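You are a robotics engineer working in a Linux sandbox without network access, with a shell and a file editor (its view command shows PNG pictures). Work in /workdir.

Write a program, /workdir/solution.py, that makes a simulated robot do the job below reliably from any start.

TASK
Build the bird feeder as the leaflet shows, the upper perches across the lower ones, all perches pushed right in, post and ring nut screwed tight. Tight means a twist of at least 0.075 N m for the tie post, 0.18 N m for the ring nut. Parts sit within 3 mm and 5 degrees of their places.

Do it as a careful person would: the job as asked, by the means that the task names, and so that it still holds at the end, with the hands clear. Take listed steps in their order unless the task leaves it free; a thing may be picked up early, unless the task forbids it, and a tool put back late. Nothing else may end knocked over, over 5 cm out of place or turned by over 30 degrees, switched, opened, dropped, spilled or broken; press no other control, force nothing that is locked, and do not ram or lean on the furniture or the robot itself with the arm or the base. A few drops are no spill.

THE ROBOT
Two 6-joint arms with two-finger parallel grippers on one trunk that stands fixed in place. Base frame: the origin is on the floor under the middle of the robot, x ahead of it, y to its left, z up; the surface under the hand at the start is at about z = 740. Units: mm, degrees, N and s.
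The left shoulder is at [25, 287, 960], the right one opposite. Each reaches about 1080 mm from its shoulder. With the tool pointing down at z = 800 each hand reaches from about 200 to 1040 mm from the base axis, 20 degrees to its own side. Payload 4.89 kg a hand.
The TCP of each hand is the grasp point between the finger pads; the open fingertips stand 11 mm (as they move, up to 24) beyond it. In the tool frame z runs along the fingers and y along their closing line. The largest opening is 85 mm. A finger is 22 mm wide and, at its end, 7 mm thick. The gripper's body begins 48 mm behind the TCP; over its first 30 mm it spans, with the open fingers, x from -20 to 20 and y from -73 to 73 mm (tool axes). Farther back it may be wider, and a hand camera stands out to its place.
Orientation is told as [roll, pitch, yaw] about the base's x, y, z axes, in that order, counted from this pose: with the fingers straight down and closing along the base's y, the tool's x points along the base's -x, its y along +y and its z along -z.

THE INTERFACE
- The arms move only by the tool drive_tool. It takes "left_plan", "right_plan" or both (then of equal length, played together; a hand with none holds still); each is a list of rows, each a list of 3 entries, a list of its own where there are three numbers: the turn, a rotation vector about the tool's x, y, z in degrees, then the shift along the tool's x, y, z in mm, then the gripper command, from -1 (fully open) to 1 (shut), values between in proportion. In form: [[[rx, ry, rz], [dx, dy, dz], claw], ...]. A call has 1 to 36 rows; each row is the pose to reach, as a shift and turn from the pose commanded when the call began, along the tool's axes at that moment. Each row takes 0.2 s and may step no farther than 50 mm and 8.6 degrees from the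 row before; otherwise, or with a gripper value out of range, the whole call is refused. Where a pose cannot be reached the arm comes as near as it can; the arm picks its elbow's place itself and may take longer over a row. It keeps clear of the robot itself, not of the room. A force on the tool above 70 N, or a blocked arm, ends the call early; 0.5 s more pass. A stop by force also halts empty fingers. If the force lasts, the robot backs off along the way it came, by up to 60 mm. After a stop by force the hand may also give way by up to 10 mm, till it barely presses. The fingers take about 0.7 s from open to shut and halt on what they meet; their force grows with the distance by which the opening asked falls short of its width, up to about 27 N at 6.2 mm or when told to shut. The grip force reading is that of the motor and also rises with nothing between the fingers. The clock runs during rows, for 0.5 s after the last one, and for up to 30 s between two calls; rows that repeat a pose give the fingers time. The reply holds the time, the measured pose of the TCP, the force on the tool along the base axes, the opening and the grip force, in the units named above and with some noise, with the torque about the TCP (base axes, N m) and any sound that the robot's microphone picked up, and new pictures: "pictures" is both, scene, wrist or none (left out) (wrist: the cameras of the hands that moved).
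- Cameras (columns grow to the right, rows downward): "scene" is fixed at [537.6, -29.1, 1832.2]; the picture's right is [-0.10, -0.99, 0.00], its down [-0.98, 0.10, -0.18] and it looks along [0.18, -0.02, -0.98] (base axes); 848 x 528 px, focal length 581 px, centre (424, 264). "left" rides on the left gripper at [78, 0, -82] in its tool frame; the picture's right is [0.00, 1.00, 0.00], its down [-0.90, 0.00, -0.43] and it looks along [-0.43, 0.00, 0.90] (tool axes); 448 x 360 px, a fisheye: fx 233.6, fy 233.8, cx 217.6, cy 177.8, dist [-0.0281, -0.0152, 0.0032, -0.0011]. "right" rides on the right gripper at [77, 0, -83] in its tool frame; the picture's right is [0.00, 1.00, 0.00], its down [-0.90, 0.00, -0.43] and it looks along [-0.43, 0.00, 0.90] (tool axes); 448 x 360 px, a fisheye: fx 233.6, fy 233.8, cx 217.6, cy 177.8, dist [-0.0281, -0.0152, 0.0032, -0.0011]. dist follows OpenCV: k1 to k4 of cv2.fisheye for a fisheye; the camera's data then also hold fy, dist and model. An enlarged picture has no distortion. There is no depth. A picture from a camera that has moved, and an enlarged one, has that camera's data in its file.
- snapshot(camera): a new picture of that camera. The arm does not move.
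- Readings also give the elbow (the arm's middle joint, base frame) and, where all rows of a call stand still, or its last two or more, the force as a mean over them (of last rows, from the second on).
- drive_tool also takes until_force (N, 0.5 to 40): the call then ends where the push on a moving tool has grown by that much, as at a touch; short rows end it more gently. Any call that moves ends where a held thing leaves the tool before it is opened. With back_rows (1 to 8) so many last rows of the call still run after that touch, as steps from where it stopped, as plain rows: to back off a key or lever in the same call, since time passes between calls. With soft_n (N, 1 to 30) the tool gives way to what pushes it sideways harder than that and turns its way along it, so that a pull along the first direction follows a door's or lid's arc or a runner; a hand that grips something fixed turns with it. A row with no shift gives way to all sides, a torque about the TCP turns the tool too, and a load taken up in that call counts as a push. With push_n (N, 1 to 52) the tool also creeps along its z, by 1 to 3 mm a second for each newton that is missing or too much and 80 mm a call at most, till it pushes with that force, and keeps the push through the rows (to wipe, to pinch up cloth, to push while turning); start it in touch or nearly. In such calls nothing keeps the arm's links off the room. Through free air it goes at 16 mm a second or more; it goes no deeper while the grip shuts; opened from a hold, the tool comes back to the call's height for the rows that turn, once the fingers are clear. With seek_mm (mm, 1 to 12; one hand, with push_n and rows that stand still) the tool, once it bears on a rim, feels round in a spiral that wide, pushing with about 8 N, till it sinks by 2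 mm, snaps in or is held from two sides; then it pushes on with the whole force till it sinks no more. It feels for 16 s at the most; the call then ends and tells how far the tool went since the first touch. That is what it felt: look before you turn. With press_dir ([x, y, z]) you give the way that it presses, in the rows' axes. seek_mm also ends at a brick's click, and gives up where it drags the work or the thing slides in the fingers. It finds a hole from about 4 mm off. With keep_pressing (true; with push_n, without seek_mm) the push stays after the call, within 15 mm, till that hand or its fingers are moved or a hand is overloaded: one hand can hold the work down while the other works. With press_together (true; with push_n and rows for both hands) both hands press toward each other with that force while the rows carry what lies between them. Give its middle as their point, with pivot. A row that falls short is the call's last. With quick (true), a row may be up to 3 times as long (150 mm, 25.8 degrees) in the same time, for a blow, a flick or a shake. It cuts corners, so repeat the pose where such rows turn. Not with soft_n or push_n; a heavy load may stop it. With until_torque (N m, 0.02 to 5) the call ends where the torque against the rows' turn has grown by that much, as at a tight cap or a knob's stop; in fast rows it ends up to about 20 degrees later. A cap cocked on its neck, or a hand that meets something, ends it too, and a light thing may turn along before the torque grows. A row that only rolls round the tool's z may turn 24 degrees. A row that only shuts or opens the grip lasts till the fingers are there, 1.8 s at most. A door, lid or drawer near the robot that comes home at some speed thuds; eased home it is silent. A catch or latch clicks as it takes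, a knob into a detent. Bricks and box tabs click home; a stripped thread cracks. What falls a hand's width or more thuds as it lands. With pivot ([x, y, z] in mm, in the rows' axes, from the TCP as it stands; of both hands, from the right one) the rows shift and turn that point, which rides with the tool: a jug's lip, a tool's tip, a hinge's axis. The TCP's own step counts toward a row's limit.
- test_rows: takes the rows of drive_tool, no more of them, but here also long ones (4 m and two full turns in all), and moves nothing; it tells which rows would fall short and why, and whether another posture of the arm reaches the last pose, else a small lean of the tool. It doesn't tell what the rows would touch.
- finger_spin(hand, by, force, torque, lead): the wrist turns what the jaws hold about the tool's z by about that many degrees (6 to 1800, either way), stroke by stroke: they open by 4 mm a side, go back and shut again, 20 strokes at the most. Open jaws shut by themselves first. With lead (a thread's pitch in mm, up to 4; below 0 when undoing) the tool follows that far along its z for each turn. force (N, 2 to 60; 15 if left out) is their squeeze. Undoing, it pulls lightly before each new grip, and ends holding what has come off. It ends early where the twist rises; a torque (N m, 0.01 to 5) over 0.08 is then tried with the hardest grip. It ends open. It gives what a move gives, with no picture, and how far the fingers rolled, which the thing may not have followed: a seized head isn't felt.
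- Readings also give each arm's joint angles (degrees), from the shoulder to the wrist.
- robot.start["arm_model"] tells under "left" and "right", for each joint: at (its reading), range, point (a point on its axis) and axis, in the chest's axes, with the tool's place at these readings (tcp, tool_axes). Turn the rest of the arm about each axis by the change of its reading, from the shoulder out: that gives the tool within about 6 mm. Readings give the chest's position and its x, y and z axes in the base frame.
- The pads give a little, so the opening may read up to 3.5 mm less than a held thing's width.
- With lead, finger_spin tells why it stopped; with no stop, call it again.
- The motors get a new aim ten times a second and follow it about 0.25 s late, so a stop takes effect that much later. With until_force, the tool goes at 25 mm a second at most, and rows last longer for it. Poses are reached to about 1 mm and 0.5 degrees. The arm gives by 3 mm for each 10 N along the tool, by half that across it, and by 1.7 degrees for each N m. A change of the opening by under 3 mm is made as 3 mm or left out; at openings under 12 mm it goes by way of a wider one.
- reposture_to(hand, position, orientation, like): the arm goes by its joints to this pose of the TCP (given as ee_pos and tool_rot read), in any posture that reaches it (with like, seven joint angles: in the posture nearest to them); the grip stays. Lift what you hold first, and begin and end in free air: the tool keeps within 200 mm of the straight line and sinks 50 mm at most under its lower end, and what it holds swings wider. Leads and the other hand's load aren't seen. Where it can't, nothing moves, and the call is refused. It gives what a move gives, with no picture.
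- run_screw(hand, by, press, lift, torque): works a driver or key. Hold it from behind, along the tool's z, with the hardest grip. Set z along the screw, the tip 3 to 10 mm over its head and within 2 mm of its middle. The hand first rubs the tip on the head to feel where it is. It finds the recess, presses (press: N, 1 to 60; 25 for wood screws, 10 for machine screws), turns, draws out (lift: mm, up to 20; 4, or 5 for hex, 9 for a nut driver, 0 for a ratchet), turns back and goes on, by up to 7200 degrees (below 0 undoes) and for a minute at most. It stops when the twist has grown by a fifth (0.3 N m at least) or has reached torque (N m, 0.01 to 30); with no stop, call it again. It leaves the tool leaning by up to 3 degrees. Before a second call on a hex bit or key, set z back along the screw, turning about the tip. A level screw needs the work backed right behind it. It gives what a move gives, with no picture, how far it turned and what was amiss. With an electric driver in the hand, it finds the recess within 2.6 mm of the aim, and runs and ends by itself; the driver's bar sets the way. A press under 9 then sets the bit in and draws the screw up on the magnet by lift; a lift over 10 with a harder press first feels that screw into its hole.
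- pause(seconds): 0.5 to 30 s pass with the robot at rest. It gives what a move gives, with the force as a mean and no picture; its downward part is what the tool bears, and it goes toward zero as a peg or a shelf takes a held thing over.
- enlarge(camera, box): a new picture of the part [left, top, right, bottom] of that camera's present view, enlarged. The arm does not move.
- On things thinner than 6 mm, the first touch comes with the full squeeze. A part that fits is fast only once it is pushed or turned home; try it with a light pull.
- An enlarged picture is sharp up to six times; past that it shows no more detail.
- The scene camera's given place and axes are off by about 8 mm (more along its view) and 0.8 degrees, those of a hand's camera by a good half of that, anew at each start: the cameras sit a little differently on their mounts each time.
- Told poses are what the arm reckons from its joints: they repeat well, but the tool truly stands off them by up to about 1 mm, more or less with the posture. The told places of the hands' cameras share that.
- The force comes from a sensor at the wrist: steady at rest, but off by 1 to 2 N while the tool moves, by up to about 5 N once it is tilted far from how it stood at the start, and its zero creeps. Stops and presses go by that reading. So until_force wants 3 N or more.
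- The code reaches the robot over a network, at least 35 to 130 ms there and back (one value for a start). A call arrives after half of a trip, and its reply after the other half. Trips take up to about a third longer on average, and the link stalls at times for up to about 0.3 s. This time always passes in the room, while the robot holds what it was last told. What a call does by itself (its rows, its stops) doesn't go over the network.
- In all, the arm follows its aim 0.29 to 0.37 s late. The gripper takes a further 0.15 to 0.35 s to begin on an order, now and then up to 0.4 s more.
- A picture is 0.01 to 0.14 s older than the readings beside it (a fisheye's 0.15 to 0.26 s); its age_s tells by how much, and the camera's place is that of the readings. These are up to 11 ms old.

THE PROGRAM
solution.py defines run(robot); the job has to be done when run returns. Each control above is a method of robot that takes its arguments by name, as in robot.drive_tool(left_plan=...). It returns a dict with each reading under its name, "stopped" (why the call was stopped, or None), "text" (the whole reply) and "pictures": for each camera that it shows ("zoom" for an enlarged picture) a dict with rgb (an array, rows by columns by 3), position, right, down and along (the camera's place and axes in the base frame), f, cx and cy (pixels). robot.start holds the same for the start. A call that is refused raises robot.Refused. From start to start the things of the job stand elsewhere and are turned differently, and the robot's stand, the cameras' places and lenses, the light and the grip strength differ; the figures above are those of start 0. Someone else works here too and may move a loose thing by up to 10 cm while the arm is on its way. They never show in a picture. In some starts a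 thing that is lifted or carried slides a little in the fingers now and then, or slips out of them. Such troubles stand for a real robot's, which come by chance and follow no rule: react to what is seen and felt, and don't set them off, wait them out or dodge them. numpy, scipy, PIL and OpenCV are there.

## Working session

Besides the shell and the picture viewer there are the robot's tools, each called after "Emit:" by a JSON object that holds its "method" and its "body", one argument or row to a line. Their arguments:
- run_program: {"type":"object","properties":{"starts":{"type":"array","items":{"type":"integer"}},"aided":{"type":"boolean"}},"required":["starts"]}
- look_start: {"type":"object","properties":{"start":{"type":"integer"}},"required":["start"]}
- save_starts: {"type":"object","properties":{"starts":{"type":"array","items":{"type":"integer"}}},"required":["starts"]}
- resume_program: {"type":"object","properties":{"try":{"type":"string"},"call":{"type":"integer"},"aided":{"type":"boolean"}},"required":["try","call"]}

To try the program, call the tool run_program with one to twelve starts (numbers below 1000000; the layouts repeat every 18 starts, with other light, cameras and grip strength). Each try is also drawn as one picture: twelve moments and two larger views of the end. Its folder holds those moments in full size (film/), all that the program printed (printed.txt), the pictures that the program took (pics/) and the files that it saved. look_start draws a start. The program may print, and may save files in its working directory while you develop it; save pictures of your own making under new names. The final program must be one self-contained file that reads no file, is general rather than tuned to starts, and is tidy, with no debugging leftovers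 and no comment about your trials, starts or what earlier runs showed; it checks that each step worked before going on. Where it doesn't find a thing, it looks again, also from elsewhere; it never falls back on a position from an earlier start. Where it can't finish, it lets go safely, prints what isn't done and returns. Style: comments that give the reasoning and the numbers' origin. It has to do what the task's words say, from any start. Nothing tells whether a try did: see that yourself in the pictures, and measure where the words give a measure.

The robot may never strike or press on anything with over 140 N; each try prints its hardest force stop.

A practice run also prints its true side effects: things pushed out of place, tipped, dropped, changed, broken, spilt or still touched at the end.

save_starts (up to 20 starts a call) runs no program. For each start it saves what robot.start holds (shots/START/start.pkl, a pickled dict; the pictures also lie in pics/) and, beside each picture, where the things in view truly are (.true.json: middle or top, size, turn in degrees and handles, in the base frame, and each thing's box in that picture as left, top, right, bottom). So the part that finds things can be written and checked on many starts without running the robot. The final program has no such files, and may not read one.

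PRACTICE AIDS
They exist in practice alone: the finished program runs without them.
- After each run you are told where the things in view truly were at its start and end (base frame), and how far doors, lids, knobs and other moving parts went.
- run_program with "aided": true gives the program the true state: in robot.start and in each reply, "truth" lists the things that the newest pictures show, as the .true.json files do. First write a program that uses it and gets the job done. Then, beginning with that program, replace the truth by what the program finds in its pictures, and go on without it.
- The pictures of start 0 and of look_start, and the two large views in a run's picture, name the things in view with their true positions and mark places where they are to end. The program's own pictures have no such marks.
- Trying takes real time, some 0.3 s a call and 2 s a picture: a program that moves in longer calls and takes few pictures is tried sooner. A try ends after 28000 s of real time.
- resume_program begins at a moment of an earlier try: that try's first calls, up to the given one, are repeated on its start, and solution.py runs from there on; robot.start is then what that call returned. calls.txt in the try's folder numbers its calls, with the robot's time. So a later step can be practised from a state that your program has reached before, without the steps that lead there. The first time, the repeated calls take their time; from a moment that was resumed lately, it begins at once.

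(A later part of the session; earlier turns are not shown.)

```bash
cd /workdir; cat src/h_job.py src/i_run.py
```

```text
# ------------------------------------------------------------------- the job
# Places are in the dish's axes, as the parts' sizes stack up.

POST_TOP, STOREY = 250, 88
THREAD = 4.5  # the post and the nut slide on till this far from home, and have to be turned from there
SAG = about(shift(X * -29), turn(Y * 2.7))  # a perch that is let go tips by its pin's play
TIGHT = {POST: .075, NUT: .18}  # N m, as the task asks


class Job(Hands):
    def __init__(self, robot):
        super().__init__(robot)
        self.last_looks, self.minded = 0, False  # minded: all perches were seen to be right in after the last step

    def aim(self, arm, offset):
        """The tool's pose that has the held part at an offset from its goal."""
        return self.dish.pose @ shift(offset) @ arm.goal @ inv(arm.hold)

    def short_of(self, arm, out):
        """How far the held part still is from its goal, along the way out."""
        middle = arm.load.kind.shape.middle
        return float((apply(inv(self.dish.pose) @ arm.load.pose, middle) - apply(arm.goal, middle)) @ out)

    def bring(self, kind, homes, out, clear, arms):
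        """Fetches a part and brings it clear mm out from one of its homes; returns the arm, or None if it had to be relaid."""
        homes = [home @ S for home in homes for S in kind.alike]

        def site_for(arm):
            way = [shift(self.dish.pose[:3, :3] @ out * d) for d in np.linspace(0, clear, int(clear / 30) + 2)]
            return Site([self.dish.pose @ home for home in homes], way, self.room(arm))

        arm, plan = self.fetch(kind, arms, site_for)
        if arm:
            arm.goal = homes[plan[3][0]]
            self.travel(arm, self.aim(arm, out * clear))
            self.look_at_load(arm)
        return arm

    def push_in(self, arm, out, gate, seat, forces, host):
        """Moves the load home from gate mm out, where it meets its host; it is in once it is within seat mm.

        forces: the pushes to try in turn, once it has entered.
        """
        for tries in range(4):
            if tries:
                arm.feel(self.aim(arm, out * (gate + 5)), 10, 3)
                self.look_at_load(arm)
            self.look_at_feeder(arm, host, 1.5)
            arm.move(self.aim(arm, out * (gate + 3)))
            for force in forces:
                # The arm gives by 3 mm for each 10 N, so it aims that much and some more beyond the seat.
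                arm.feel(self.aim(arm, out * -(2 + .4 * force)), force, 1.5)
                if tries and self.short_of(arm, out) > max(gate - 3, seat):
                    arm.seek(self.dish.pose[:3, :3] @ -out, 1 + tries, 10)
                left = self.short_of(arm, out)
                _log("   left", round(left, 1), force)
                if out[2] > .5 and left < -3.2:
                    break  # it came down beside its host
                if left < seat:
                    return
                if left > gate - 3:
                    break  # it has not entered
        raise Trouble(f"the {arm.load.kind.name} does not go home")

    def thread(self, arm, entry, gate):
        """Lowers the load over the post's tip, which it meets at most entry mm above its home, down to its host."""
        post = self.built(POST)[0]
        arm.move(self.aim(arm, Z * (entry + 5)))
        self.look_at_feeder(arm, post, 1.5, apply(post.pose, Z * 215), 30)
        arm.move(self.aim(arm, Z * (entry + 4)))
        if arm.feel(self.aim(arm, Z * (gate + 5)), 5, 5) > 2:
            arm.seek(-Z, 3, 8)
            if self.short_of(arm, Z) > gate + 7 and arm.feel(self.aim(arm, Z * (gate + 5)), 5, 5) > 2:
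                raise Trouble(f"the {arm.load.kind.name} caught on the post")
        self.look_at_load(arm)

    def sound(self, arm):
        """Finds how far the post reaches out of the hand, by a touch on the dish's floor between the stud and the socket.

        The post mirrors what is round it, so that a picture hardly tells whether it has slid in the fingers.
        """
        beside = 14 * unit(arm.tool[:3, 1] @ self.dish.pose[:3, :3] * [1, 1, 0])
        arm.move(self.aim(arm, beside + Z * self.short_of(arm, Z)))
        arm.feel(self.aim(arm, beside - Z * 25), 4, 3)
        arm.load.pose = shift(-Z * (self.short_of(arm, Z) + THREAD)) @ arm.load.pose
        arm.hold = arm.taken = inv(arm.tool) @ arm.load.pose
        arm.move(self.aim(arm, beside + Z * 15), 8)
        self.look_at_load(arm)

    def build_in(self, arm):
        arm.load.home = arm.goal
        self.set_feeder(self.dish.pose)
        self.let_go(arm)

    def withdraw(self, arm, out, clear):
        """Takes the load out again the way it came; if it is stuck, it is left for the check to judge."""
        way = self.dish.pose[:3, :3] @ out * (clear - self.short_of(arm, out))
        if not arm.is_empty and arm.feel(shift(way) @ arm.tool, 12, 5) > 5:
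            self.build_in(arm)

    def put_on(self, kind, homes, host, entry, gate, arms, seat=1.2):
        """Lowers a part onto the feeder. entry, gate: heights over home where it passes the post's tip, and meets its host."""
        clear = max(entry, gate) + (45 if kind is POST else 15)  # the post may have slid down unseen
        arm = self.bring(kind, homes, Z, clear, arms)
        if arm:
            self.find_feeder(arm)
            try:
                if kind is POST:
                    self.sound(arm)
                if entry > gate:
                    self.thread(arm, entry, gate)
                self.push_in(arm, Z, gate, seat, (8,) if kind in TIGHT else (8, 20, 35), host)
            except Trouble:
                self.withdraw(arm, Z, clear)
                raise
            self.build_in(arm)
        return arm

    def amiss(self, arm, thing, out, limit=2.4):
        """Looks at a part that was let go. None if it sits at home; else its pose, askew or more than limit mm out."""
        shape = thing.kind.shape
        for looks in range(3):
            if looks or arm is None:
                self.free_feeder()
                arm = arm or self.nearer_arm(thing.middle)
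                views = np.vstack([self.views_of(arm, thing.middle, distance) for distance in (190, 260, 330)])
                if not len(views):
                    raise Trouble(f"the {thing.kind.name} cannot be viewed")
                # Best is a new view, from nearby, square to the way out, and with nothing in between.
                sights = (views @ arm.camera)[:, :3, 3] - thing.middle
                cost = np.abs(np.minimum(farness(views, arm.tool), 3) - 1.5) + norm(sights, axis=1) / 150
                cost += 6 * np.abs(unit(sights) @ self.dish.pose[:3, :3] @ out) + [8 * self.hidden(thing, sight) for sight in sights]
                self.travel(arm, views[cost.argmin()])
            self.find_feeder(arm)
            # The post's height shows only at its upper end.
            spot = apply(thing.pose, Z * 205) if thing.kind is POST else thing.middle
            picture = arm.picture(spot, min(shape.radius, 70) + 12)
            frame = pose(self.dish.pose[:3, :3], spot)
            play = [1.5 if thing.kind is PERCH else .5] * 3
            home, along, askew = (self.refit(picture, thing, sigma, frame, [arm]) for sigma in (
                np.r_[.6, .6, .6, play], np.r_[.6 + 3 * np.abs(out), play], [3, 3, 5, 5, 5, 5 + 5 * looks]))
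            _log("   check", thing.kind.name, [(round(f.score, 2), six(inv(frame) @ f.pose @ inv(thing.pose) @ frame)) for f in (home, along, askew)])
            # A fit with more freedom always scores a little higher, so it has to win clearly. A perch cannot sit askew.
            if askew.score > max(home.score, along.score, LIKELY) + .08 and thing.kind is not PERCH:
                return None if near_alike(thing.kind, askew.pose, thing.pose, limit, 4) else askew.pose
            best = along if along.score > home.score + .02 else home
            if best.holds:
                return best.pose if (apply(best.pose, shape.middle) - thing.middle) @ frame[:3, :3] @ out > limit else None
        self.lose(thing)
        raise Trouble(f"the {thing.kind.name} is not in its place")

    def unchecked(self, kind):
        return next((thing for thing in self.built(kind) if not thing.done), None)

    def fit(self, kind, *how):
        """Puts a part on, as put_on does, and makes sure that it has gone right down. If not, it counts as loose again."""
        arm = None if self.unchecked(kind) else self.put_on(kind, *how)
        thing = self.unchecked(kind)
        if thing:
            seen = self.amiss(arm, thing, Z)
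            if seen is not None:
                thing.home, thing.pose = None, seen
                raise Trouble(f"the {kind.name} does not sit right")
            thing.done = True

    def screw_on(self, kind, home, host, gate, handles):
        """Sets a part on its thread and spins it tight, while the left hand keeps the feeder from turning along.

        It meets the thread gate mm above home, and slides on it to within THREAD mm.
        """
        arm, at, grasp = self.right, self.dish.pose @ home, SPIN_GRASP[kind]
        sweep = [arm_cloud(RIGHT, at @ turn(Z * a) @ grasp[0][0], grasp[1][0] + OPEN)[::3] for a in range(0, 360, 30)]
        sweep.append(apply(at, kind.shape.skin))
        thing = self.unchecked(kind)
        if not thing:
            self.steady(handles, sweep)
            if not self.put_on(kind, [shift(Z * THREAD) @ home], host, 0, gate - THREAD, [arm], 3.7):
                return
        # Only that it stands there matters as yet.
        self.amiss(None if thing else arm, self.unchecked(kind), Z)
        thing = self.unchecked(kind)
        self.steady(handles, sweep)
        # The wrist starts in the middle of its range, to have room for long strokes.
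        self.hold_feeder(arm, thing, grasp, cost=lambda tools: np.abs(joints_for(arm.side, tools)[:, 5]) / 30)
        tight = arm.tighten(TIGHT[kind])
        thing.home = home
        self.set_feeder(self.dish.pose)
        self.let_go(arm)
        # Its height tells a cocked thread from a tight one, and is best seen from the side.
        seen = self.amiss(None, thing, Z)
        if seen is not None:
            thing.home = shift(Z * (seen - thing.pose)[2, 3]) @ home
        if seen is not None or not tight:
            raise Trouble(f"the {kind.name} is not tight yet")
        thing.done = True

    # -- the leaflet's steps

    def set_dish(self):
        """Step 1. The dish goes to bare table, square to the robot, as near to both arms as there is room for."""
        table = self.table
        points = np.vstack([thing.cloud for thing in self.things if thing is not self.dish])
        grid = table.grid[..., :2]
        own = np.abs(apply(inv(self.dish.pose), table.grid)[..., :2]).max(2) < 80
        before = table.front - grid[..., 0]
        # Its corners sweep a circle of 95 mm when it is turned, which may stand out over the table's edge.
        free = depth_in((table.bare | own | (before > -10)) & (before < 22))
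        apart = cKDTree(points[::5, :2]).query(grid, distance_upper_bound=160)[0]
        cost = 8 * np.maximum(105 - np.minimum(free, apart), 0) + .1 * norm(grid - self.dish.pose[:2, 3], axis=2)
        # Parts that are left beside it need room for a finger, and what slips near it should not fall off the table.
        cost += 1.5 * np.maximum(140 - apart, 0) + .5 * np.maximum(130 + before, 0)
        # The right hand has to reach over the finished feeder to spin the nut, which it does up to 838 mm out.
        left, right = (norm(grid - PAN[:2] * [1, side], axis=2) for side in (LEFT, RIGHT))
        cost += np.maximum(np.maximum(left, right + 20), 780) + 10 * np.maximum(right - 815, 0)
        self.place = grid[np.unravel_index(cost.argmin(), cost.shape)]
        self.move_feeder(self.dish, grasps_of(DISH), round(six(self.dish.pose)[5] / 90) * 90)

    def fit_post(self):
        """Step 2. The stud stands 12 mm high."""
        self.screw_on(POST, shift(Z * 16), self.dish, 12, [self.dish] + self.built(COLLAR))

    def fit_collar(self, storey):
        """Steps 3 and 7."""
        if storey == 0:
            homes, host = [shift(Z * 18) @ turn(Z * a) for a in (0, 90)], self.dish
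        else:
            host = self.built(COLLAR)[0]
            homes = [shift(Z * STOREY) @ host.home @ turn(Z * 90)]
        self.fit(COLLAR, homes, host, POST_TOP - homes[0][2, 3], 8, self.arms)

    def open_side(self, kind, storey, side):
        """Turns a slotted wall that still lacks a part of this kind to an arm; returns its collar and its axes (x outward)."""
        collar = self.built(COLLAR)[storey]
        walls = [collar.home @ S for S in COLLAR.alike]
        taken = [thing.home[:3, 3] for thing in self.built(kind) if thing.done]
        walls = [W for W in walls if all(norm(place - apply(W, [45, 0, 30])) > 35 for place in taken)]
        # Of two that are equally far round, it is the one that a clockwise turn brings there.
        wall = max(walls, key=lambda W: (self.dish.pose @ W)[:2, 0] @ [-.5, 1] * side)
        self.face(wall[:3, 0], side)
        return collar, wall

    def fit_port(self, storey):
        """Steps 4 and 8."""
        collar, wall = self.open_side(PORT, storey, LEFT)
        self.fit(PORT, [wall @ shift([33.17, 0, 41.55])], collar, 28, 28, [self.left])

    def fit_perch(self, storey):
        """Steps 5 and 9. The left hand holds the collar against the push."""
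        collar, wall = self.open_side(PERCH, storey, RIGHT)
        arm, out, home = self.right, wall[:3, 0], wall @ shift([49, 0, 17.7])
        self.steady([collar], height=TABLE + home[2, 3])
        perch = self.unchecked(PERCH)
        if perch:
            self.hold_feeder(arm, perch, grasps_of(PERCH))
        elif self.bring(PERCH, [home], out, 30, [arm]):
            try:
                self.push_in(arm, out, 17, 2, (6, 14, 22), self.dish)
            except Trouble:
                self.withdraw(arm, out, 30)
                raise
        else:
            return
        # A push makes sure that it is right in; a firmer one if it was seen to stand out. From 30 N on the collar would tip.
        arm.feel(shift(self.dish.pose[:3, :3] @ out * -25) @ arm.tool, 22 if perch else 12, 1.5)
        if perch:
            self.let_go(arm)
        else:
            arm.goal = home @ SAG
            self.build_in(arm)
        self.free_feeder()
        # This view is aslant and may be off by 2 mm, so that the firmer push counts for more; a last look follows.
        self.unchecked(PERCH).done = self.amiss(arm, self.unchecked(PERCH), out, 5 if perch else 2.4) is None

    def fit_tube(self, storey):
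        """Steps 6 and 10."""
        host = self.built(COLLAR)[storey]
        home = shift(Z * 56) @ host.home
        self.fit(TUBE, [home], host, POST_TOP - home[2, 3], 8, self.arms)

    def fit_roof(self):
        """Step 11."""
        self.fit(ROOF, [shift(Z * 195)], self.dish, POST_TOP - 195, 7, self.arms[::-1], 2.5)

    def fit_washer(self):
        """Step 12."""
        self.fit(WASHER, [shift(Z * 231)], self.built(ROOF)[0], POST_TOP - 231, POST_TOP - 231, self.arms[::-1])

    def fit_nut(self):
        """Step 13."""
        self.screw_on(NUT, shift(Z * 240), self.built(WASHER)[0], POST_TOP - 240, self.built(COLLAR) + self.built(TUBE))

    def mind_perches(self):
        """The perches sit loosely, so that later work can shake one outward; its step is then open again."""
        for perch in self.built(PERCH):
            # A square view is good to about a mm. What is left after another push may be that error.
            perch.done = self.amiss(None, perch, unit(perch.home[:3, 3] * [1, 1, 0]), 1.8 + .4 * self.last_looks) is None
        self.last_looks += 1
        self.minded = all(perch.done for perch in self.built(PERCH))

    def steps_left(self):
        """(name, action) of the steps that are still to do, in the leaflet's order."""
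        steps = [(DISH, 0, self.set_dish), (POST, 0, self.fit_post)]
        for storey in (0, 1):
            steps += [(kind, storey, partial(action, storey)) for kind, action in (
                (COLLAR, self.fit_collar), (PORT, self.fit_port), (PORT, self.fit_port),
                (PERCH, self.fit_perch), (PERCH, self.fit_perch), (TUBE, self.fit_tube))]
        steps += [(ROOF, 1, self.fit_roof), (WASHER, 1, self.fit_washer), (NUT, 1, self.fit_nut)]
        left = [] if self.past else [("first look", self.first_look)]
        done = [(thing.kind, thing.home[2, 3] > STOREY) for thing in self.built() if thing.done]
        for k, (kind, storey, action) in enumerate(steps):
            if (kind, storey) in done:
                done.remove((kind, storey))
            else:
                number = sum(step[0] is kind for step in steps[:k + 1])
                left.append((kind.name + (f" {number}" if kind.count > 1 else ""), action))
        return left + [("last look at the perches", self.mind_perches)] * (not self.minded)

    def recover(self):
        """After trouble: empties the hands and looks over the table again."""
        for arm in self.arms:
            arm.read(self.robot.pause(seconds=.5))
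            if arm.load and arm.is_empty:
                if arm.goal is not None and norm((arm.load.pose - self.dish.pose @ arm.goal)[:2, 3]) < 20:
                    # It slipped over its place and may have fallen in; the check will tell.
                    self.build_in(arm)
                else:
                    self.lose(arm.load)
                    self.let_go(arm)
        self.free_feeder()
        for arm in self.arms:
            if arm.load:
                # Left in the hand it would be carried off the table, and a new grip may be a better one.
                self.lay(arm)
        if self.past:
            self.survey()

    def finish(self):
        """Leaves the hands empty and clear of the work."""
        self.free_feeder()
        for arm in self.arms:
            if arm.load:
                arm.feel(shift(Z * (TABLE - arm.load.lowest)) @ arm.tool, 4, 5)
                self.let_go(arm)
        if self.table:
            for arm in self.arms:
                self.travel(arm, parking(arm))

    def work(self, rounds=14):
        """Does the next step; tells whether it got done in so many rounds."""
        name, troubled, self.laid, self.surveys = self.steps_left()[0][0], False, [], 0
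        for _ in range(rounds):
            try:
                if troubled:
                    self.recover()
                troubled = False
                self.steps_left()[0][1]()
            except Exception as trouble:  # also a refused call, or a picture that the reckoning breaks down on
                print(f"{name}: {trouble}")
                troubled = True
            if name not in dict(self.steps_left()):
                return True
        return False
def run(robot):
    job = Job(robot)
    while job.steps_left() and job.work():
        pass
    try:
        job.finish()
    except Exception as trouble:
        print(f"clearing the hands: {trouble}")
    left = [name for name, _ in job.steps_left()]
    print("Not done: " + ", ".join(left) if left else "The feeder is built.")
```

```bash
cd /workdir; cat src/g_hands.py
```

```text
# ------------------------------------------------------------------ handling
# The moves that every step is made of.

def from_above(height, width):
    """The one grasp that can spin a round part: along its axis, with the fingertips at that height on it."""
    return np.array([pose(DOWN, Z * (height + fingertip(width)))]), np.array([width]), np.zeros(1)


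SPIN_GRASP = {POST: from_above(166, 13), NUT: from_above(3, 24)}


class Hands(Bench):
    def close_on(self, arm, tool, width):
        """From the standoff, goes in and shuts the jaws."""
        arm.open_to(width + OPEN)
        arm.move(tool @ shift(-Z * STANDOFF))
        if arm.feel(tool, 5, 5) > 2.5:
            self.shunned.append(tool)
            arm.move(tool @ shift(-Z * STANDOFF))
            raise Trouble("a finger met something on its way in")
        arm.grip(0)
        # The pads give, so the opening may read up to 3.5 mm under the width.
        if not width - 4.5 < arm.gap < width + 2:
            self.shunned.append(tool)
            shut = arm.gap
            self.let_go(arm, max(width, shut))
            raise Trouble(f"the jaws shut to {shut:.0f} mm on a part of {width:.0f} mm")
        arm.width = arm.gap

    def let_go(self, arm, width=None):
        arm.load = arm.goal = None
        arm.open_to(min((width or arm.width) + OPEN, WIDEST))
        if self.steadying is arm:
            self.steadying = None
        arm.move(arm.tool @ shift(-Z * STANDOFF), 12)

    def wariness(self, tools):
        """A cost for grasps that are like one that went wrong."""
        return sum((4 * (farness(tools, tool) < .2) for tool in self.shunned), np.zeros(len(tools)))

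    def reach_for(self, arm, plan_for, look):
        """Goes to the standoff of a plan, looks, and plans again, until what it sees from there bears the plan out.

        plan_for(extra) plans with a further cost for the tool's poses. Tells whether the hand has taken hold.
        """
        plan = plan_for(self.wariness)
        for looks in range(5):
            if plan is None:
                break
            standoff = plan[2][0] @ shift(-Z * STANDOFF)
            if looks and farness(arm.tool, standoff) < .4:
                self.close_on(arm, plan[2][0], plan[1])
                return True
            self.travel(arm, standoff)
            arm.open_to(plan[1] + OPEN)
            look()
            here = arm.tool @ shift(Z * STANDOFF)
            plan = plan_for(lambda tools: self.wariness(tools) + np.minimum(farness(tools, here), 1) * (2 + 2 * looks))
        return False

    # -- loose parts

    def lying_site(self, arm, thing, extra):
        # What is threaded on the post has to rise over its tip.
        posts = [post for post in self.built(POST) if norm((post.middle - thing.middle)[:2]) < 15]
        rise = max([45] + [apply(post.pose, POST.shape.corners)[:, 2].max() + 15 - thing.lowest for post in posts])
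        lift = [shift(Z * up) for up in np.linspace(0, rise, int(rise / 30) + 2)]
        floor = np.clip(thing.lowest, TABLE, TRAY)
        return Site([thing.pose @ S for S in thing.kind.alike], lift, self.room(arm, [thing]), floor, extra)

    def free_site(self, arm, kind, side, onward=None):
        """Free, flat places near one side of the feeder to lay a part down, best the way up that it is built in.

        onward(poses): what it will cost to go on from each.
        """
        table, grid, radius, lift = self.table, self.table.grid, kind.shape.radius, [shift(Z * up) for up in (0, 45)]
        holders = self.loose(HOLDER)
        if kind is POST and holders and arm.load and arm.load.pose[2, 2] > .9:
            return Site([level(holders[0].pose) @ S for S in kind.alike], lift, self.room(arm, holders))
        flat = np.maximum(depth_in(table.bare), depth_in(~table.bare))
        points = np.vstack([thing.cloud[::4] for thing in self.things + self.cradles() if thing is not arm.load])
        apart = cKDTree(points[:, :2]).query(grid[..., :2], distance_upper_bound=radius + 90)[0]
        cost = norm(grid[..., :2] - self.dish.pose[:2, 3] - [20, 220 * side], axis=2) / 150 + np.maximum(radius + 90 - apart, 0) / 15
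        # Farther out than 750 mm, an arm cannot lean its hand every way.
        cost += np.maximum(radius + 20 - flat, 0) / 4 + np.maximum(norm(grid[..., :2] - PAN[:2] * [1, side], axis=2) - 750, 0) / 30
        inside = (grid[..., 0] > table.front + radius + 30) & (grid[..., 0] < table.front + 400) & (grid[..., 1] < table.wall - 150)
        cost[~inside | (grid[..., 1] < table.end + 100) | (flat < .7 * radius) | (apart < radius + 12)] = np.inf
        # Without its holder the post would not stand.
        ups, poses, drops, bias = kind.ups[1:] if kind is POST else kind.ups, [], [], []
        for _ in range(4):
            cell = np.unravel_index(cost.argmin(), cost.shape)
            for up in ups:
                lying = resting_poses(kind, up, TRAY)[0]
                for yaw, S in itertools.product(range(0, 360, 30), kind.alike[::6] if len(kind.alike) == ROUND else kind.alike):
                    poses.append(shift(grid[cell]) @ turn(Z * yaw) @ lying @ S)
                    drops.append(shift(Z * (TABLE - TRAY) * table.bare[cell]))
                    bias.append(cost[cell] + angle(up, Z) / 12)
            # The last resort for a load is to set it down as it hangs under the hand, and leave it to topple.
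            for yaw in range(0, 360, 30) if arm.load else ():
                hanging = turn(Z * yaw) @ pose(DOWN) @ arm.hold
                poses.append(shift(grid[cell] + Z * (TRAY - apply(hanging, kind.shape.corners)[:, 2].min(initial=-26))) @ hanging)
                drops.append(shift(Z * (TABLE - TRAY) * table.bare[cell]))
                bias.append(cost[cell] + 40)
            cost[norm(grid - grid[cell], axis=2) < 90] = np.inf
        poses = np.array(poses)
        bias = np.array(bias) + (np.minimum(onward(poses), 25) if onward else 0)
        # If it is laid down once more, the way it lay before did not serve.
        bias += sum(5 * (farness(poses, pose(T[:3, :3] @ S[:3, :3]), np.inf) < .8) for T in self.laid for S in kind.alike[:4])
        # A fingertip may touch down first; the part then sinks the last few mm when it is let go.
        return Site(np.array(drops) @ poses, lift, self.room(arm), TABLE - 7, None, bias)

    def take(self, kind, arms, site_for):
        """Takes the part of a kind, and by the arm, that suits site_for(arm) best; tells whether it did."""
        things = self.loose(kind)
        # One that lies on the feeder is in the way of any other.
        things = [thing for thing in things if self.is_on_feeder(thing)] or things
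        best = (np.inf,)
        for arm in arms:
            site = site_for(arm)
            for thing in things:
                plan = choose(arm.side, grasps_of(kind), [self.lying_site(arm, thing, self.wariness), site], best[0] - .3)
                best = (plan[0], arm, thing, site) if plan else best
        if np.isinf(best[0]):
            return False
        _, arm, thing, site = best
        before, misgrips = thing.pose, len(self.shunned)
        try:
            if not self.reach_for(arm, lambda extra: choose(arm.side, grasps_of(kind), [self.lying_site(arm, thing, extra), site]),
                                  lambda: self.look_at_part(arm, thing)):
                # Seen from nearby it lies otherwise, so the choice is open again.
                return not np.allclose(before, thing.pose, atol=1.5) and self.take(kind, arms, site_for)
        finally:
            self.mistaken += [(kind, thing.middle)] * (len(self.shunned) - misgrips)
        lift = self.lying_site(arm, thing, None).way[-1]
        self.things += self.cradles([thing])
        arm.load, thing.measured = thing, False
        arm.hold = arm.taken = inv(arm.tool) @ thing.pose
        arm.move(lift @ arm.tool, 8)
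        return True

    def lay(self, arm, site=None):
        """Puts the load down at a free place."""
        plan = choose(arm.side, arm.grasp, [site or self.free_site(arm, arm.load.kind, arm.side)])
        if plan is None:
            raise Trouble(f"there is no place to put the {arm.load.kind.name} down")
        self.travel(arm, shift(Z * 45) @ plan[2][0])
        # It may be a tray's height lower than it looked.
        left = arm.feel(shift(Z * (TABLE - TRAY - 4)) @ plan[2][0], 4, 2.5)
        if arm.load.kind is POST and arm.load.pose[2, 2] > .9 and left > 22:
            arm.seek(-Z, 8, 8)  # it stands on its holder's rim
        self.laid.append(arm.load.pose)
        self.let_go(arm)

    def fetch(self, kind, arms, site_for):
        """Gets a part into one of the given hands, held so that it suits site_for(arm); returns the arm and the plan.

        Both are None if a part first had to be sought, measured, or laid down in a better way.
        """
        def relay_site(arm):
            return self.free_site(arm, kind, arms[0].side, lambda poses: np.min(
                [handiness(hand.side, grasps_of(kind), site_for(hand), poses) for hand in arms], axis=0))

        steadying = self.steadying
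        if not any(arm.load for arm in self.arms) and not self.take(kind, arms, site_for):
            self.free_feeder()
            if not self.loose(kind):
                self.scout(kind)
            # Seen from afar, a part may seem to lie worse than it does.
            rough = [thing for thing in self.loose(kind) if not thing.measured]
            for thing in rough:
                self.inspect(thing)
            if rough:
                return None, None
            if not self.take(kind, self.arms, relay_site):
                for thing in self.loose(kind):
                    self.reject(thing)
                raise Trouble(f"no {kind.name} can be taken")
        arm = self.left if self.left.load else self.right
        plan = self.steadying is steadying and arm in arms and arm.load.kind is kind and choose(arm.side, arm.grasp, [site_for(arm)])
        if plan:
            return arm, plan
        self.free_feeder()
        self.lay(arm, relay_site(arm) if arm.load.kind is kind else None)
        return None, None

    # -- the feeder as a whole

    def free_feeder(self):
        if self.steadying:
            self.let_go(self.steadying)

    def effort(self, arm, member, more=(), cost=None):
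        """The cost of the best hold on one of the feeder's parts."""
        site = Site([member.pose @ S for S in member.kind.alike], [np.eye(4)], self.room(arm, [member], more), TABLE, cost)
        return (choose(arm.side, grasps_of(member.kind), [site]) or [np.inf])[0]

    def hold_feeder(self, arm, member, grasps, way=lambda dish: [np.eye(4)], more=(), cost=lambda tools: 0):
        """Takes hold of one of the feeder's parts, so as to allow the motions way(the dish's pose)."""
        def plan_for(extra):
            moves = way(self.dish.pose)
            room = self.room(arm, self.built() if len(moves) > 1 else [member], more)
            site = Site([member.pose @ S for S in member.kind.alike], moves, room, TABLE, lambda tools: extra(tools) + cost(tools))
            return choose(arm.side, grasps, [site])

        if arm.load:
            self.lay(arm)
        if not self.reach_for(arm, plan_for, lambda: self.find_feeder(arm)):
            raise Trouble(f"there is no safe way to take hold of the {member.kind.name}")

    def move_feeder(self, member, grasps, yaw):
        """Carries the feeder, just clear of what is in its way, to its place (or back there) and to a heading."""
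        points = np.vstack([thing.cloud for thing in self.things + self.cradles() if thing.home is None])
        passed = cKDTree(np.linspace(self.dish.pose[:2, 3], self.place, 20)).query(points[:, :2])[0] < 100
        lift = points[passed, 2].max(initial=TRAY) + 8 - TABLE  # the arm sags by up to 3 mm under its weight

        def way(dish):
            # A half turn goes clockwise, so that it could only tighten the thread that it is turned by.
            swing = (yaw - six(level(dish))[5] + 225) % 360 - 225
            moves = [shift(share * (np.r_[self.place, 0] - dish[:3, 3] * [1, 1, 0])) @ about(shift(dish[:3, 3]), turn(Z * swing * share))
                     for share in np.linspace(0, 1, 7)]
            return [np.eye(4)] + [shift(Z * lift) @ move for move in moves] + moves[-1:]

        arm = self.nearer_arm(self.dish.middle)
        self.hold_feeder(arm, member, grasps, way)
        hold, poses = inv(arm.tool) @ self.dish.pose, [move @ arm.tool for move in way(self.dish.pose)]
        steps = [A @ motion(six(inv(A) @ B) * share) for A, B in zip(poses[1:-2], poses[2:-1]) for share in np.arange(1, 6) / 5]
        member.done = False  # if the feeder is not seen to have followed, that thread has to be tightened again
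        try:
            arm.follow(arm.line(poses[1], 5))
            arm.follow(steps)
        finally:
            arm.feel(shift(Z * (poses[0][2, 3] - 1 - arm.tool[2, 3])) @ arm.tool, 4, 2.5)
            self.set_feeder(on_table(arm.tool @ hold))
            self.let_go(arm)
        self.find_feeder(arm)
        member.done = True

    def face(self, direction, side):
        """Turns the feeder by its post (or nut) until a direction, given in the dish's axes, points at an arm's side."""
        if angle(self.dish.pose[:3, :3] @ direction, Y * side) > 12:
            self.free_feeder()
            top = (self.built(NUT) or self.built(POST))[0]
            self.move_feeder(top, SPIN_GRASP[top.kind], 90 * side - np.degrees(np.arctan2(direction[1], direction[0])))

    def steady(self, members, more=(), height=None):
        """Has the left hand hold the feeder by one of the given parts, from its own side, and if need be near a height."""
        def cost(tools):
            pads = tools[:, 2, 3] + 10 * tools[:, 2, 2]
            return 3 * np.maximum(.6 + tools[:, 1, 2], 0) + (np.abs(pads - height) / 12 if height else 0)

        if self.steadying is None:
            member = min(members, key=lambda member: self.effort(self.left, member, more, cost))
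            self.hold_feeder(self.left, member, grasps_of(member.kind), more=more, cost=cost)
            self.steadying = self.left
```

```bash
cd /workdir; cat src/e_plan.py
```

```text
# ------------------------------------------------------------------ planning

STANDOFF = 65  # this far ahead of the TCP a part is in the middle of the hand camera's picture
OPEN = 11  # the jaws open this much wider than what they take: 5 mm a side, several times the error of a look
TRANSIT = 825  # above the tallest loose part but the post, in case something lies where it was not seen


class Thing:
    """A part and where it is; measured tells that it was seen from nearby as it lies.

    home is its place in the dish's axes once it is built in, and done tells that it was checked there.
    """

    def __init__(self, kind, at):
        self.kind, self.pose, self.measured, self.home, self.done = kind, at, False, None, False

    @property
    def middle(self):
        return apply(self.pose, self.kind.shape.middle)

    @property
    def lowest(self):
        return apply(self.pose, self.kind.shape.corners)[:, 2].min()

    @property
    def cloud(self):
        return apply(self.pose, self.kind.shape.skin)


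def box_distance(points, boxes):
    """For each point, how far it is outside the nearest box (a little less near corners)."""
    points, low, high = np.ascontiguousarray(points.T), boxes[:, 0, :, None], boxes[:, 1, :, None]
    return np.maximum(low - points, points - high).max(1).min(0)


def hand_distance(points, tool, boxes):
    points = apply(inv(tool), points)
    points[:, 1] = np.abs(points[:, 1])
    return box_distance(points, boxes)


def swept(boxes):
    """The boxes as they come in along the tool's z from the standoff."""
    return boxes - np.array([Z * STANDOFF, Z * 0])


def box_corners(boxes):
    corners = boxes[:, np.indices((2, 2, 2)).reshape(3, 8).T, [0, 1, 2]].reshape(-1, 3)
    return np.vstack([corners, corners * [1, -1, 1]])


def arm_cloud(side, tool, gap):
    """Points all over an arm and its hand, for the other one to keep clear of."""
    points = [apply(tool, hand_shape(round(gap)).skin), apply(tool, block((37, 62, 87, 111), (-21, 0, 21), (-125, -97, -69)))]
    q = joints_for(side, tool)
    if not np.isnan(q[0]):
        points.append((forward(side, q)[1][:, None] + BALL * unit(block(*[(-3, -1, 1, 3)] * 3))).reshape(-1, 3))
    return np.vstack(points)


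class Room:
    """What an arm has to keep clear of: clouds of points, the table top, and what stands at its ends."""

    def __init__(self, clouds, table):
        self.points, self.table = np.vstack(clouds), table
        self.tree = cKDTree(self.points)
        cells, cell_of = np.unique(np.round(self.points / 20), axis=0, return_inverse=True)
        self.cells, self.cell_of = cells * 20, cell_of.ravel()

    def _nearest(self, distance, enough):
        # No point is more than 18 mm from the middle of its cell, so most cells need no closer look.
        return distance(self.points[(distance(self.cells) < enough + 18)[self.cell_of]]).min(initial=enough)

    def hand_slack(self, tool, boxes, enough):
        aside = self.table.off_ends(apply(tool, box_corners(boxes))).min() - 15  # the table's ends are known to about that
        return min(self._nearest(lambda points: hand_distance(points, tool, boxes), enough), aside)

    def load_slack(self, shape, at, enough):
        box = np.array([[shape.corners.min(0), shape.corners.max(0)]])
        return self._nearest(lambda points: box_distance(apply(inv(at), points), box), enough)

    def arm_slack(self, balls, enough):
        apart = self.tree.query(balls, distance_upper_bound=BALL + enough)[0].min()
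        return min(apart, balls[:, 2].min() - TRAY, self.table.off_ends(balls).min(), BALL + enough) - BALL


@lru_cache(None)
def grasps_of(kind):
    """Ways to hold a kind of part: the tool's poses in the part's axes, the widths, and how poor each hold is."""
    shape, found = kind.shape, []
    # A round part that lies low can be taken aslant only by a corner of the pads, so poorer holds are kept for it.
    poorer = 3.5 if len(kind.alike) == ROUND else 2
    for closing, width, best in kind.pinches:
        u, tip = np.roll(closing, 1), fingertip(width)
        face = best + block(np.arange(-35, 36.0), np.arange(-35, 36.0), (0,)) @ np.array([u, np.cross(closing, u), closing])
        for side, depth in itertools.product((-1, 1), (-.45, .45)):
            face = face[shape.distance(face + closing * side * (width / 2 + depth)) * depth > 0]
        step = float(np.clip(np.sqrt(len(face)) / 8, 2, 6))
        offsets = list(itertools.product(np.arange(-4, 5) * step, np.arange(-30, 16, step)))
        # Nothing else of the part may come within 1.5 mm of the hand, on the way in or when it has shut.
        boxes = np.vstack([hand_boxes(width + 4, width + 4), swept(hand_boxes(width + OPEN, width + OPEN))]) + [[-1.5], [1.5]]
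        for degrees, roll in itertools.product(range(0, 360, 15), (1, -1)):
            along = rot(closing * degrees) @ u
            frame = pose(np.c_[np.cross(closing * roll, along), closing * roll, along], best)
            touch, choices = apply(inv(frame), face)[:, ::2], []
            for offset in offsets:
                on = touch - offset
                on = on[(np.abs(on[:, 0]) < 10) & (on[:, 1] < tip - 1) & (on[:, 1] > tip - 34)]
                if len(on) > min(.15 * len(face), 30):
                    x, z = on.mean(0)
                    # Good: a wide patch, near the best place, on the middle of the pad's front half.
                    choices.append((7 / np.sqrt(on.var(0).sum()) + 6 / np.sqrt(len(on)) + norm([x, z] + np.array(offset)) / 14
                                    + abs(x) / 8 + max(tip - z - 15, 0) / 8 + max(6 - tip + z, 0) / 2, offset))
            depths = set()
            for cost, (x, z) in sorted(choices):
                tool = frame @ shift([x, 0, z])
                key = (z, np.sign(x) if abs(x) > step else 0)
                if key not in depths and cost < min(choices)[0] + poorer and hand_distance(shape.skin, tool, boxes).min() > 0:
                    depths.add(key)
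                    found.append((tool, width, cost))
    return tuple(np.array(column) for column in zip(*found))


class Site:
    """A place where a hand is to hold a part.

    poses: the part's poses to choose from. way: motions that the held part goes through, the first being none.
    floor: how low a finger may go. extra(tools): a further cost, if any. bias: a cost for each of the poses.
    """

    def __init__(self, poses, way, room, floor=TRAY, extra=None, bias=0):
        self.poses, self.way, self.room = np.array(poses), np.array(way), room
        self.floor, self.extra, self.bias = floor, extra, bias

    def path(self, tools):
        return np.concatenate([(tools @ shift(-Z * STANDOFF))[..., None, :, :], self.way @ tools[..., None, :, :]], -3)

    def strain(self, side, holds, widths, wanted=True):
        """For each wanted hold and each pose, the part of the cost that is quick to reckon: reach, joint limits, height."""
        cost = np.full((len(holds), len(self.poses)), np.inf)
        downward = holds[:, :3, 2] @ self.poses[:, 2, :3].T < -.2
        for width in np.unique(widths):
            pairs = np.argwhere(downward & (wanted & (widths == width))[:, None])
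            for first in range(0, len(pairs), 10000):  # in batches, as there may be millions
                g, v = pairs[first:first + 10000].T
                tools = self.poses[v] @ holds[g]
                low = (tools[:, 2, :3] @ box_corners(hand_boxes(width, width + OPEN)).T).min(1) + tools[:, 2, 3]
                g, v, tools, low = (column[low > self.floor + 1] for column in (g, v, tools, low))
                q = joints_for(side, self.path(tools))
                c = (np.maximum(1 - np.minimum(q - LOWEST, HIGHEST - q) / 18, 0) ** 2).sum(2).max(1) * 2
                c += np.maximum(TRAY + 2.5 - low, 0) / 2 + (1 + tools[:, 2, 2]) ** 2 * 2 + np.abs(q[:, 1, 5]) / 600
                c += self.extra(tools) if self.extra else 0
                cost[g, v] = np.where(np.abs(np.diff(q, axis=1)).max((1, 2)) < 100, c, np.inf)
        return cost + self.bias

    def crowding(self, side, tool, width, least=1):
        """The rest of the cost: it rises as hand or arm come within 8 mm of anything, and they have to keep the least."""
        path = self.path(tool)
        empty, holding = swept(hand_boxes(width, width + OPEN)), hand_boxes(width, width)
        # The palm and the camera are known less well than the fingers, and move more when the tool turns.
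        for boxes in (empty, holding):
            boxes[3:] += np.array([[-2], [2]]) * (1 + least)
        slack = self.room.arm_slack(forward(side, joints_for(side, path))[1].reshape(-1, 3), 30) / 3
        for k, T in enumerate(path[1:]):
            if slack > least:
                slack = min(slack, self.room.hand_slack(T, holding if k else empty, 8))
        return (8 - min(slack, 8)) ** 2 / 12 if slack > least else np.inf


def choose(side, grasps, sites, limit=np.inf):
    """The grasp that suits all the sites best: (cost, width, tool pose at each site, number of the pose taken there).

    None if there is none under the limit. Clearances are slow to reckon, so only the front runner's are.
    """
    holds, widths, poor = grasps
    costs, total = [], poor
    for site in sites:
        costs.append(site.strain(side, holds, widths, total < limit))
        total = total + costs[-1].min(1)
    done = [np.zeros(cost.shape, bool) for cost in costs]
    for _ in range(8000):
        g = total.argmin()
        if not total[g] < limit:
            break
        taken = [int(cost[g].argmin()) for cost in costs]
        tools = [site.poses[v] @ holds[g] for site, v in zip(sites, taken)]
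        open_ = [s for s, v in enumerate(taken) if not done[s][g, v]]
        if not open_:
            return float(total[g]), float(widths[g]), tools, taken
        s, v = open_[0], taken[open_[0]]
        done[s][g, v] = True
        # A grasp is chosen with a mm to spare, so that it still serves when it has turned out a little otherwise.
        costs[s][g, v] += sites[s].crowding(side, tools[s], widths[g], int(len(holds) > 1))
        total[g] = poor[g] + sum(cost[g].min() for cost in costs)
    return None


def handiness(side, grasps, site, poses):
    """For each pose in which a part might lie in the open, the cost of taking it from there to a site."""
    holds, widths, poor = grasps
    strains = site.strain(side, holds, widths)
    costs = poor + strains.min(1)
    for g in np.flatnonzero(np.isfinite(costs)):
        costs[g] += site.crowding(side, site.poses[strains[g].argmin()] @ holds[g], widths[g])

    def cramped(tools):
        balls = forward(side, joints_for(side, lying.path(tools)))[1]
        return np.where(np.minimum(balls[..., 2] - TRAY, site.room.table.off_ends(balls)).min((1, 2)) > BALL + 12, 0, np.inf)

    best, lying = np.argsort(costs)[:150], Site(poses, [np.eye(4)], None, extra=cramped)
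    return (costs[best, None] + lying.strain(side, holds[best], widths[best])).min(0)


def route(arm, target, room, margin=25):
    """Poses from where an arm is to a target, by straight runs in joint space between a few trial postures.

    The way keeps margin mm from everything and stays above TRANSIT, except close to its ends. What the hand
    carries stays low over the table, where it can be picked up again if it slips; an empty hand stays off the trunk.
    """
    side, ends = arm.side, np.array([arm.tool, target])
    nearest = room.table.front + 20 - 12 * (25 - margin) if arm.load else 320
    q_ends = joints_for(side, ends)
    if np.isnan(q_ends[0, 0]):
        q_ends[0] = arm.joints
    if np.isnan(q_ends[1, 0]):
        raise Trouble(f"the {arm.name} arm does not reach where it should go")
    boxes = hand_boxes(arm.gap, arm.gap)
    corners = box_corners(boxes)
    if arm.load:
        corners = np.vstack([corners, apply(arm.hold, arm.load.kind.shape.corners)])

    def slack(tool, balls):
        points = apply(tool, corners)
        least = min(room.hand_slack(tool, boxes, margin), room.arm_slack(balls, margin), room.table.off_ends(points).min())
        if arm.load:
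            least = min(least, room.load_slack(arm.load.kind.shape, tool @ arm.hold, margin))
        return np.array([least - margin, points[:, 2].min() - TRANSIT, tool[0, 3] - nearest])

    short = [np.minimum(slack(T, balls), 0) - 2 for T, balls in zip(*forward(side, q_ends))]

    def is_free(q):
        tool, balls = forward(side, q)
        away = [np.maximum(norm(tool[:3, 3] - T[:3, 3]) - np.array([35, 0, 0]), 0) for T in ends]
        allowed = [np.minimum(s + np.array([.25, .5, .2]) * mm, 0) for s, mm in zip(short, away)]
        return (slack(tool, balls) >= np.minimum(*allowed)).all()

    def length(a, b):
        """In rows: joint speeds that keep the tool under 40 mm and 7 degrees a row."""
        return np.sqrt((((b - a) / [2.5, 3, 4, 7, 7, 7]) ** 2).sum(-1))

    def risk(q):
        """The higher a load is when it slips, the more it upsets; it bounces on by some 25 mm and a third of its height."""
        x, _, z = forward(side, q)[0][:, :3, 3].T
        over_edge = np.exp(np.minimum(room.table.front - x, 0) / (25 + np.maximum(z - TABLE, 0) / 3))
        return (np.maximum(z - TRANSIT - 30, 0) / 18 + 30 * over_edge) * bool(arm.load)

    def run(a, b, steps):
        return a + (b - a) * steps[:, None]

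    random = np.random.default_rng(0)
    vias = [shift(Z * up - unit(np.r_[T[:2, 3] - PAN[:2] * [1, side], 0]) * back) @ T
            for T in ends for up in (0, 50, 110, 190, 280) for back in (0, 70, 150) if up or back]
    for T, way in itertools.product(ends, range(-90, 91, 45) if arm.load else ()):
        vias += [shift(rot(Z * way) @ X * 130 + Z * up) @ T for up in (0, TRANSIT + 12 - apply(T, corners)[:, 2].min())]
    nodes = np.vstack([q_ends, joints_for(side, np.array(vias))])
    nodes = nodes[~np.isnan(nodes[:, 0])]
    checked = {}
    for extra in (0, 40, 120):
        a, b = nodes[random.integers(len(nodes), size=(2, extra))]
        blends = np.clip(a + (b - a) * random.random((extra, 6)) + random.normal(0, [4, 6, 8, 15, 15, 15], (extra, 6)), LOWEST, HIGHEST)
        nodes = np.vstack([nodes] + [q for q in blends if is_free(q)])
        graph, weights = length(nodes[:, None], nodes) + 1, 1 + risk(nodes)
        graph *= (weights[:, None] + weights) / 2
        while True:
            for (i, j), free in checked.items():
                if not free:
                    graph[i, j] = graph[j, i] = np.inf
            distance, before = dijkstra(graph, indices=1, return_predecessors=True)
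            if np.isinf(distance[0]):
                break
            chain = [0]
            while chain[-1] != 1:
                chain.append(int(before[chain[-1]]))
            for i, j in zip(chain, chain[1:]):
                if (i, j) not in checked:
                    steps = np.linspace(0, 1, int(2.5 * length(nodes[i], nodes[j])) + 4)[1:]
                    checked[i, j] = all(is_free(q) for q in random.permutation(run(nodes[i], nodes[j], steps)))
                if not checked[i, j]:
                    break
            else:
                return rows_along(side, nodes[chain], ends)
    if margin > 10:
        return route(arm, target, room, margin - 8)
    raise Trouble(f"there is no free way for the {arm.name} arm")


def rows_along(side, postures, ends):
    """Tool poses, a row apart, along straight runs between postures; they slow down at each corner."""
    poses = []
    for a, b in zip(postures, postures[1:]):
        fine = forward(side, np.linspace(a, b, 30))[0]
        steps = np.abs([norm(six(inv(A) @ B).reshape(2, 3), axis=1) for A, B in zip(fine, fine[1:])]) / [40, 7]
        poses += list(forward(side, a + (b - a) * eased(steps.max() * 29)[:, None])[0])
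    return poses[:-1] + [ends[1]]
```

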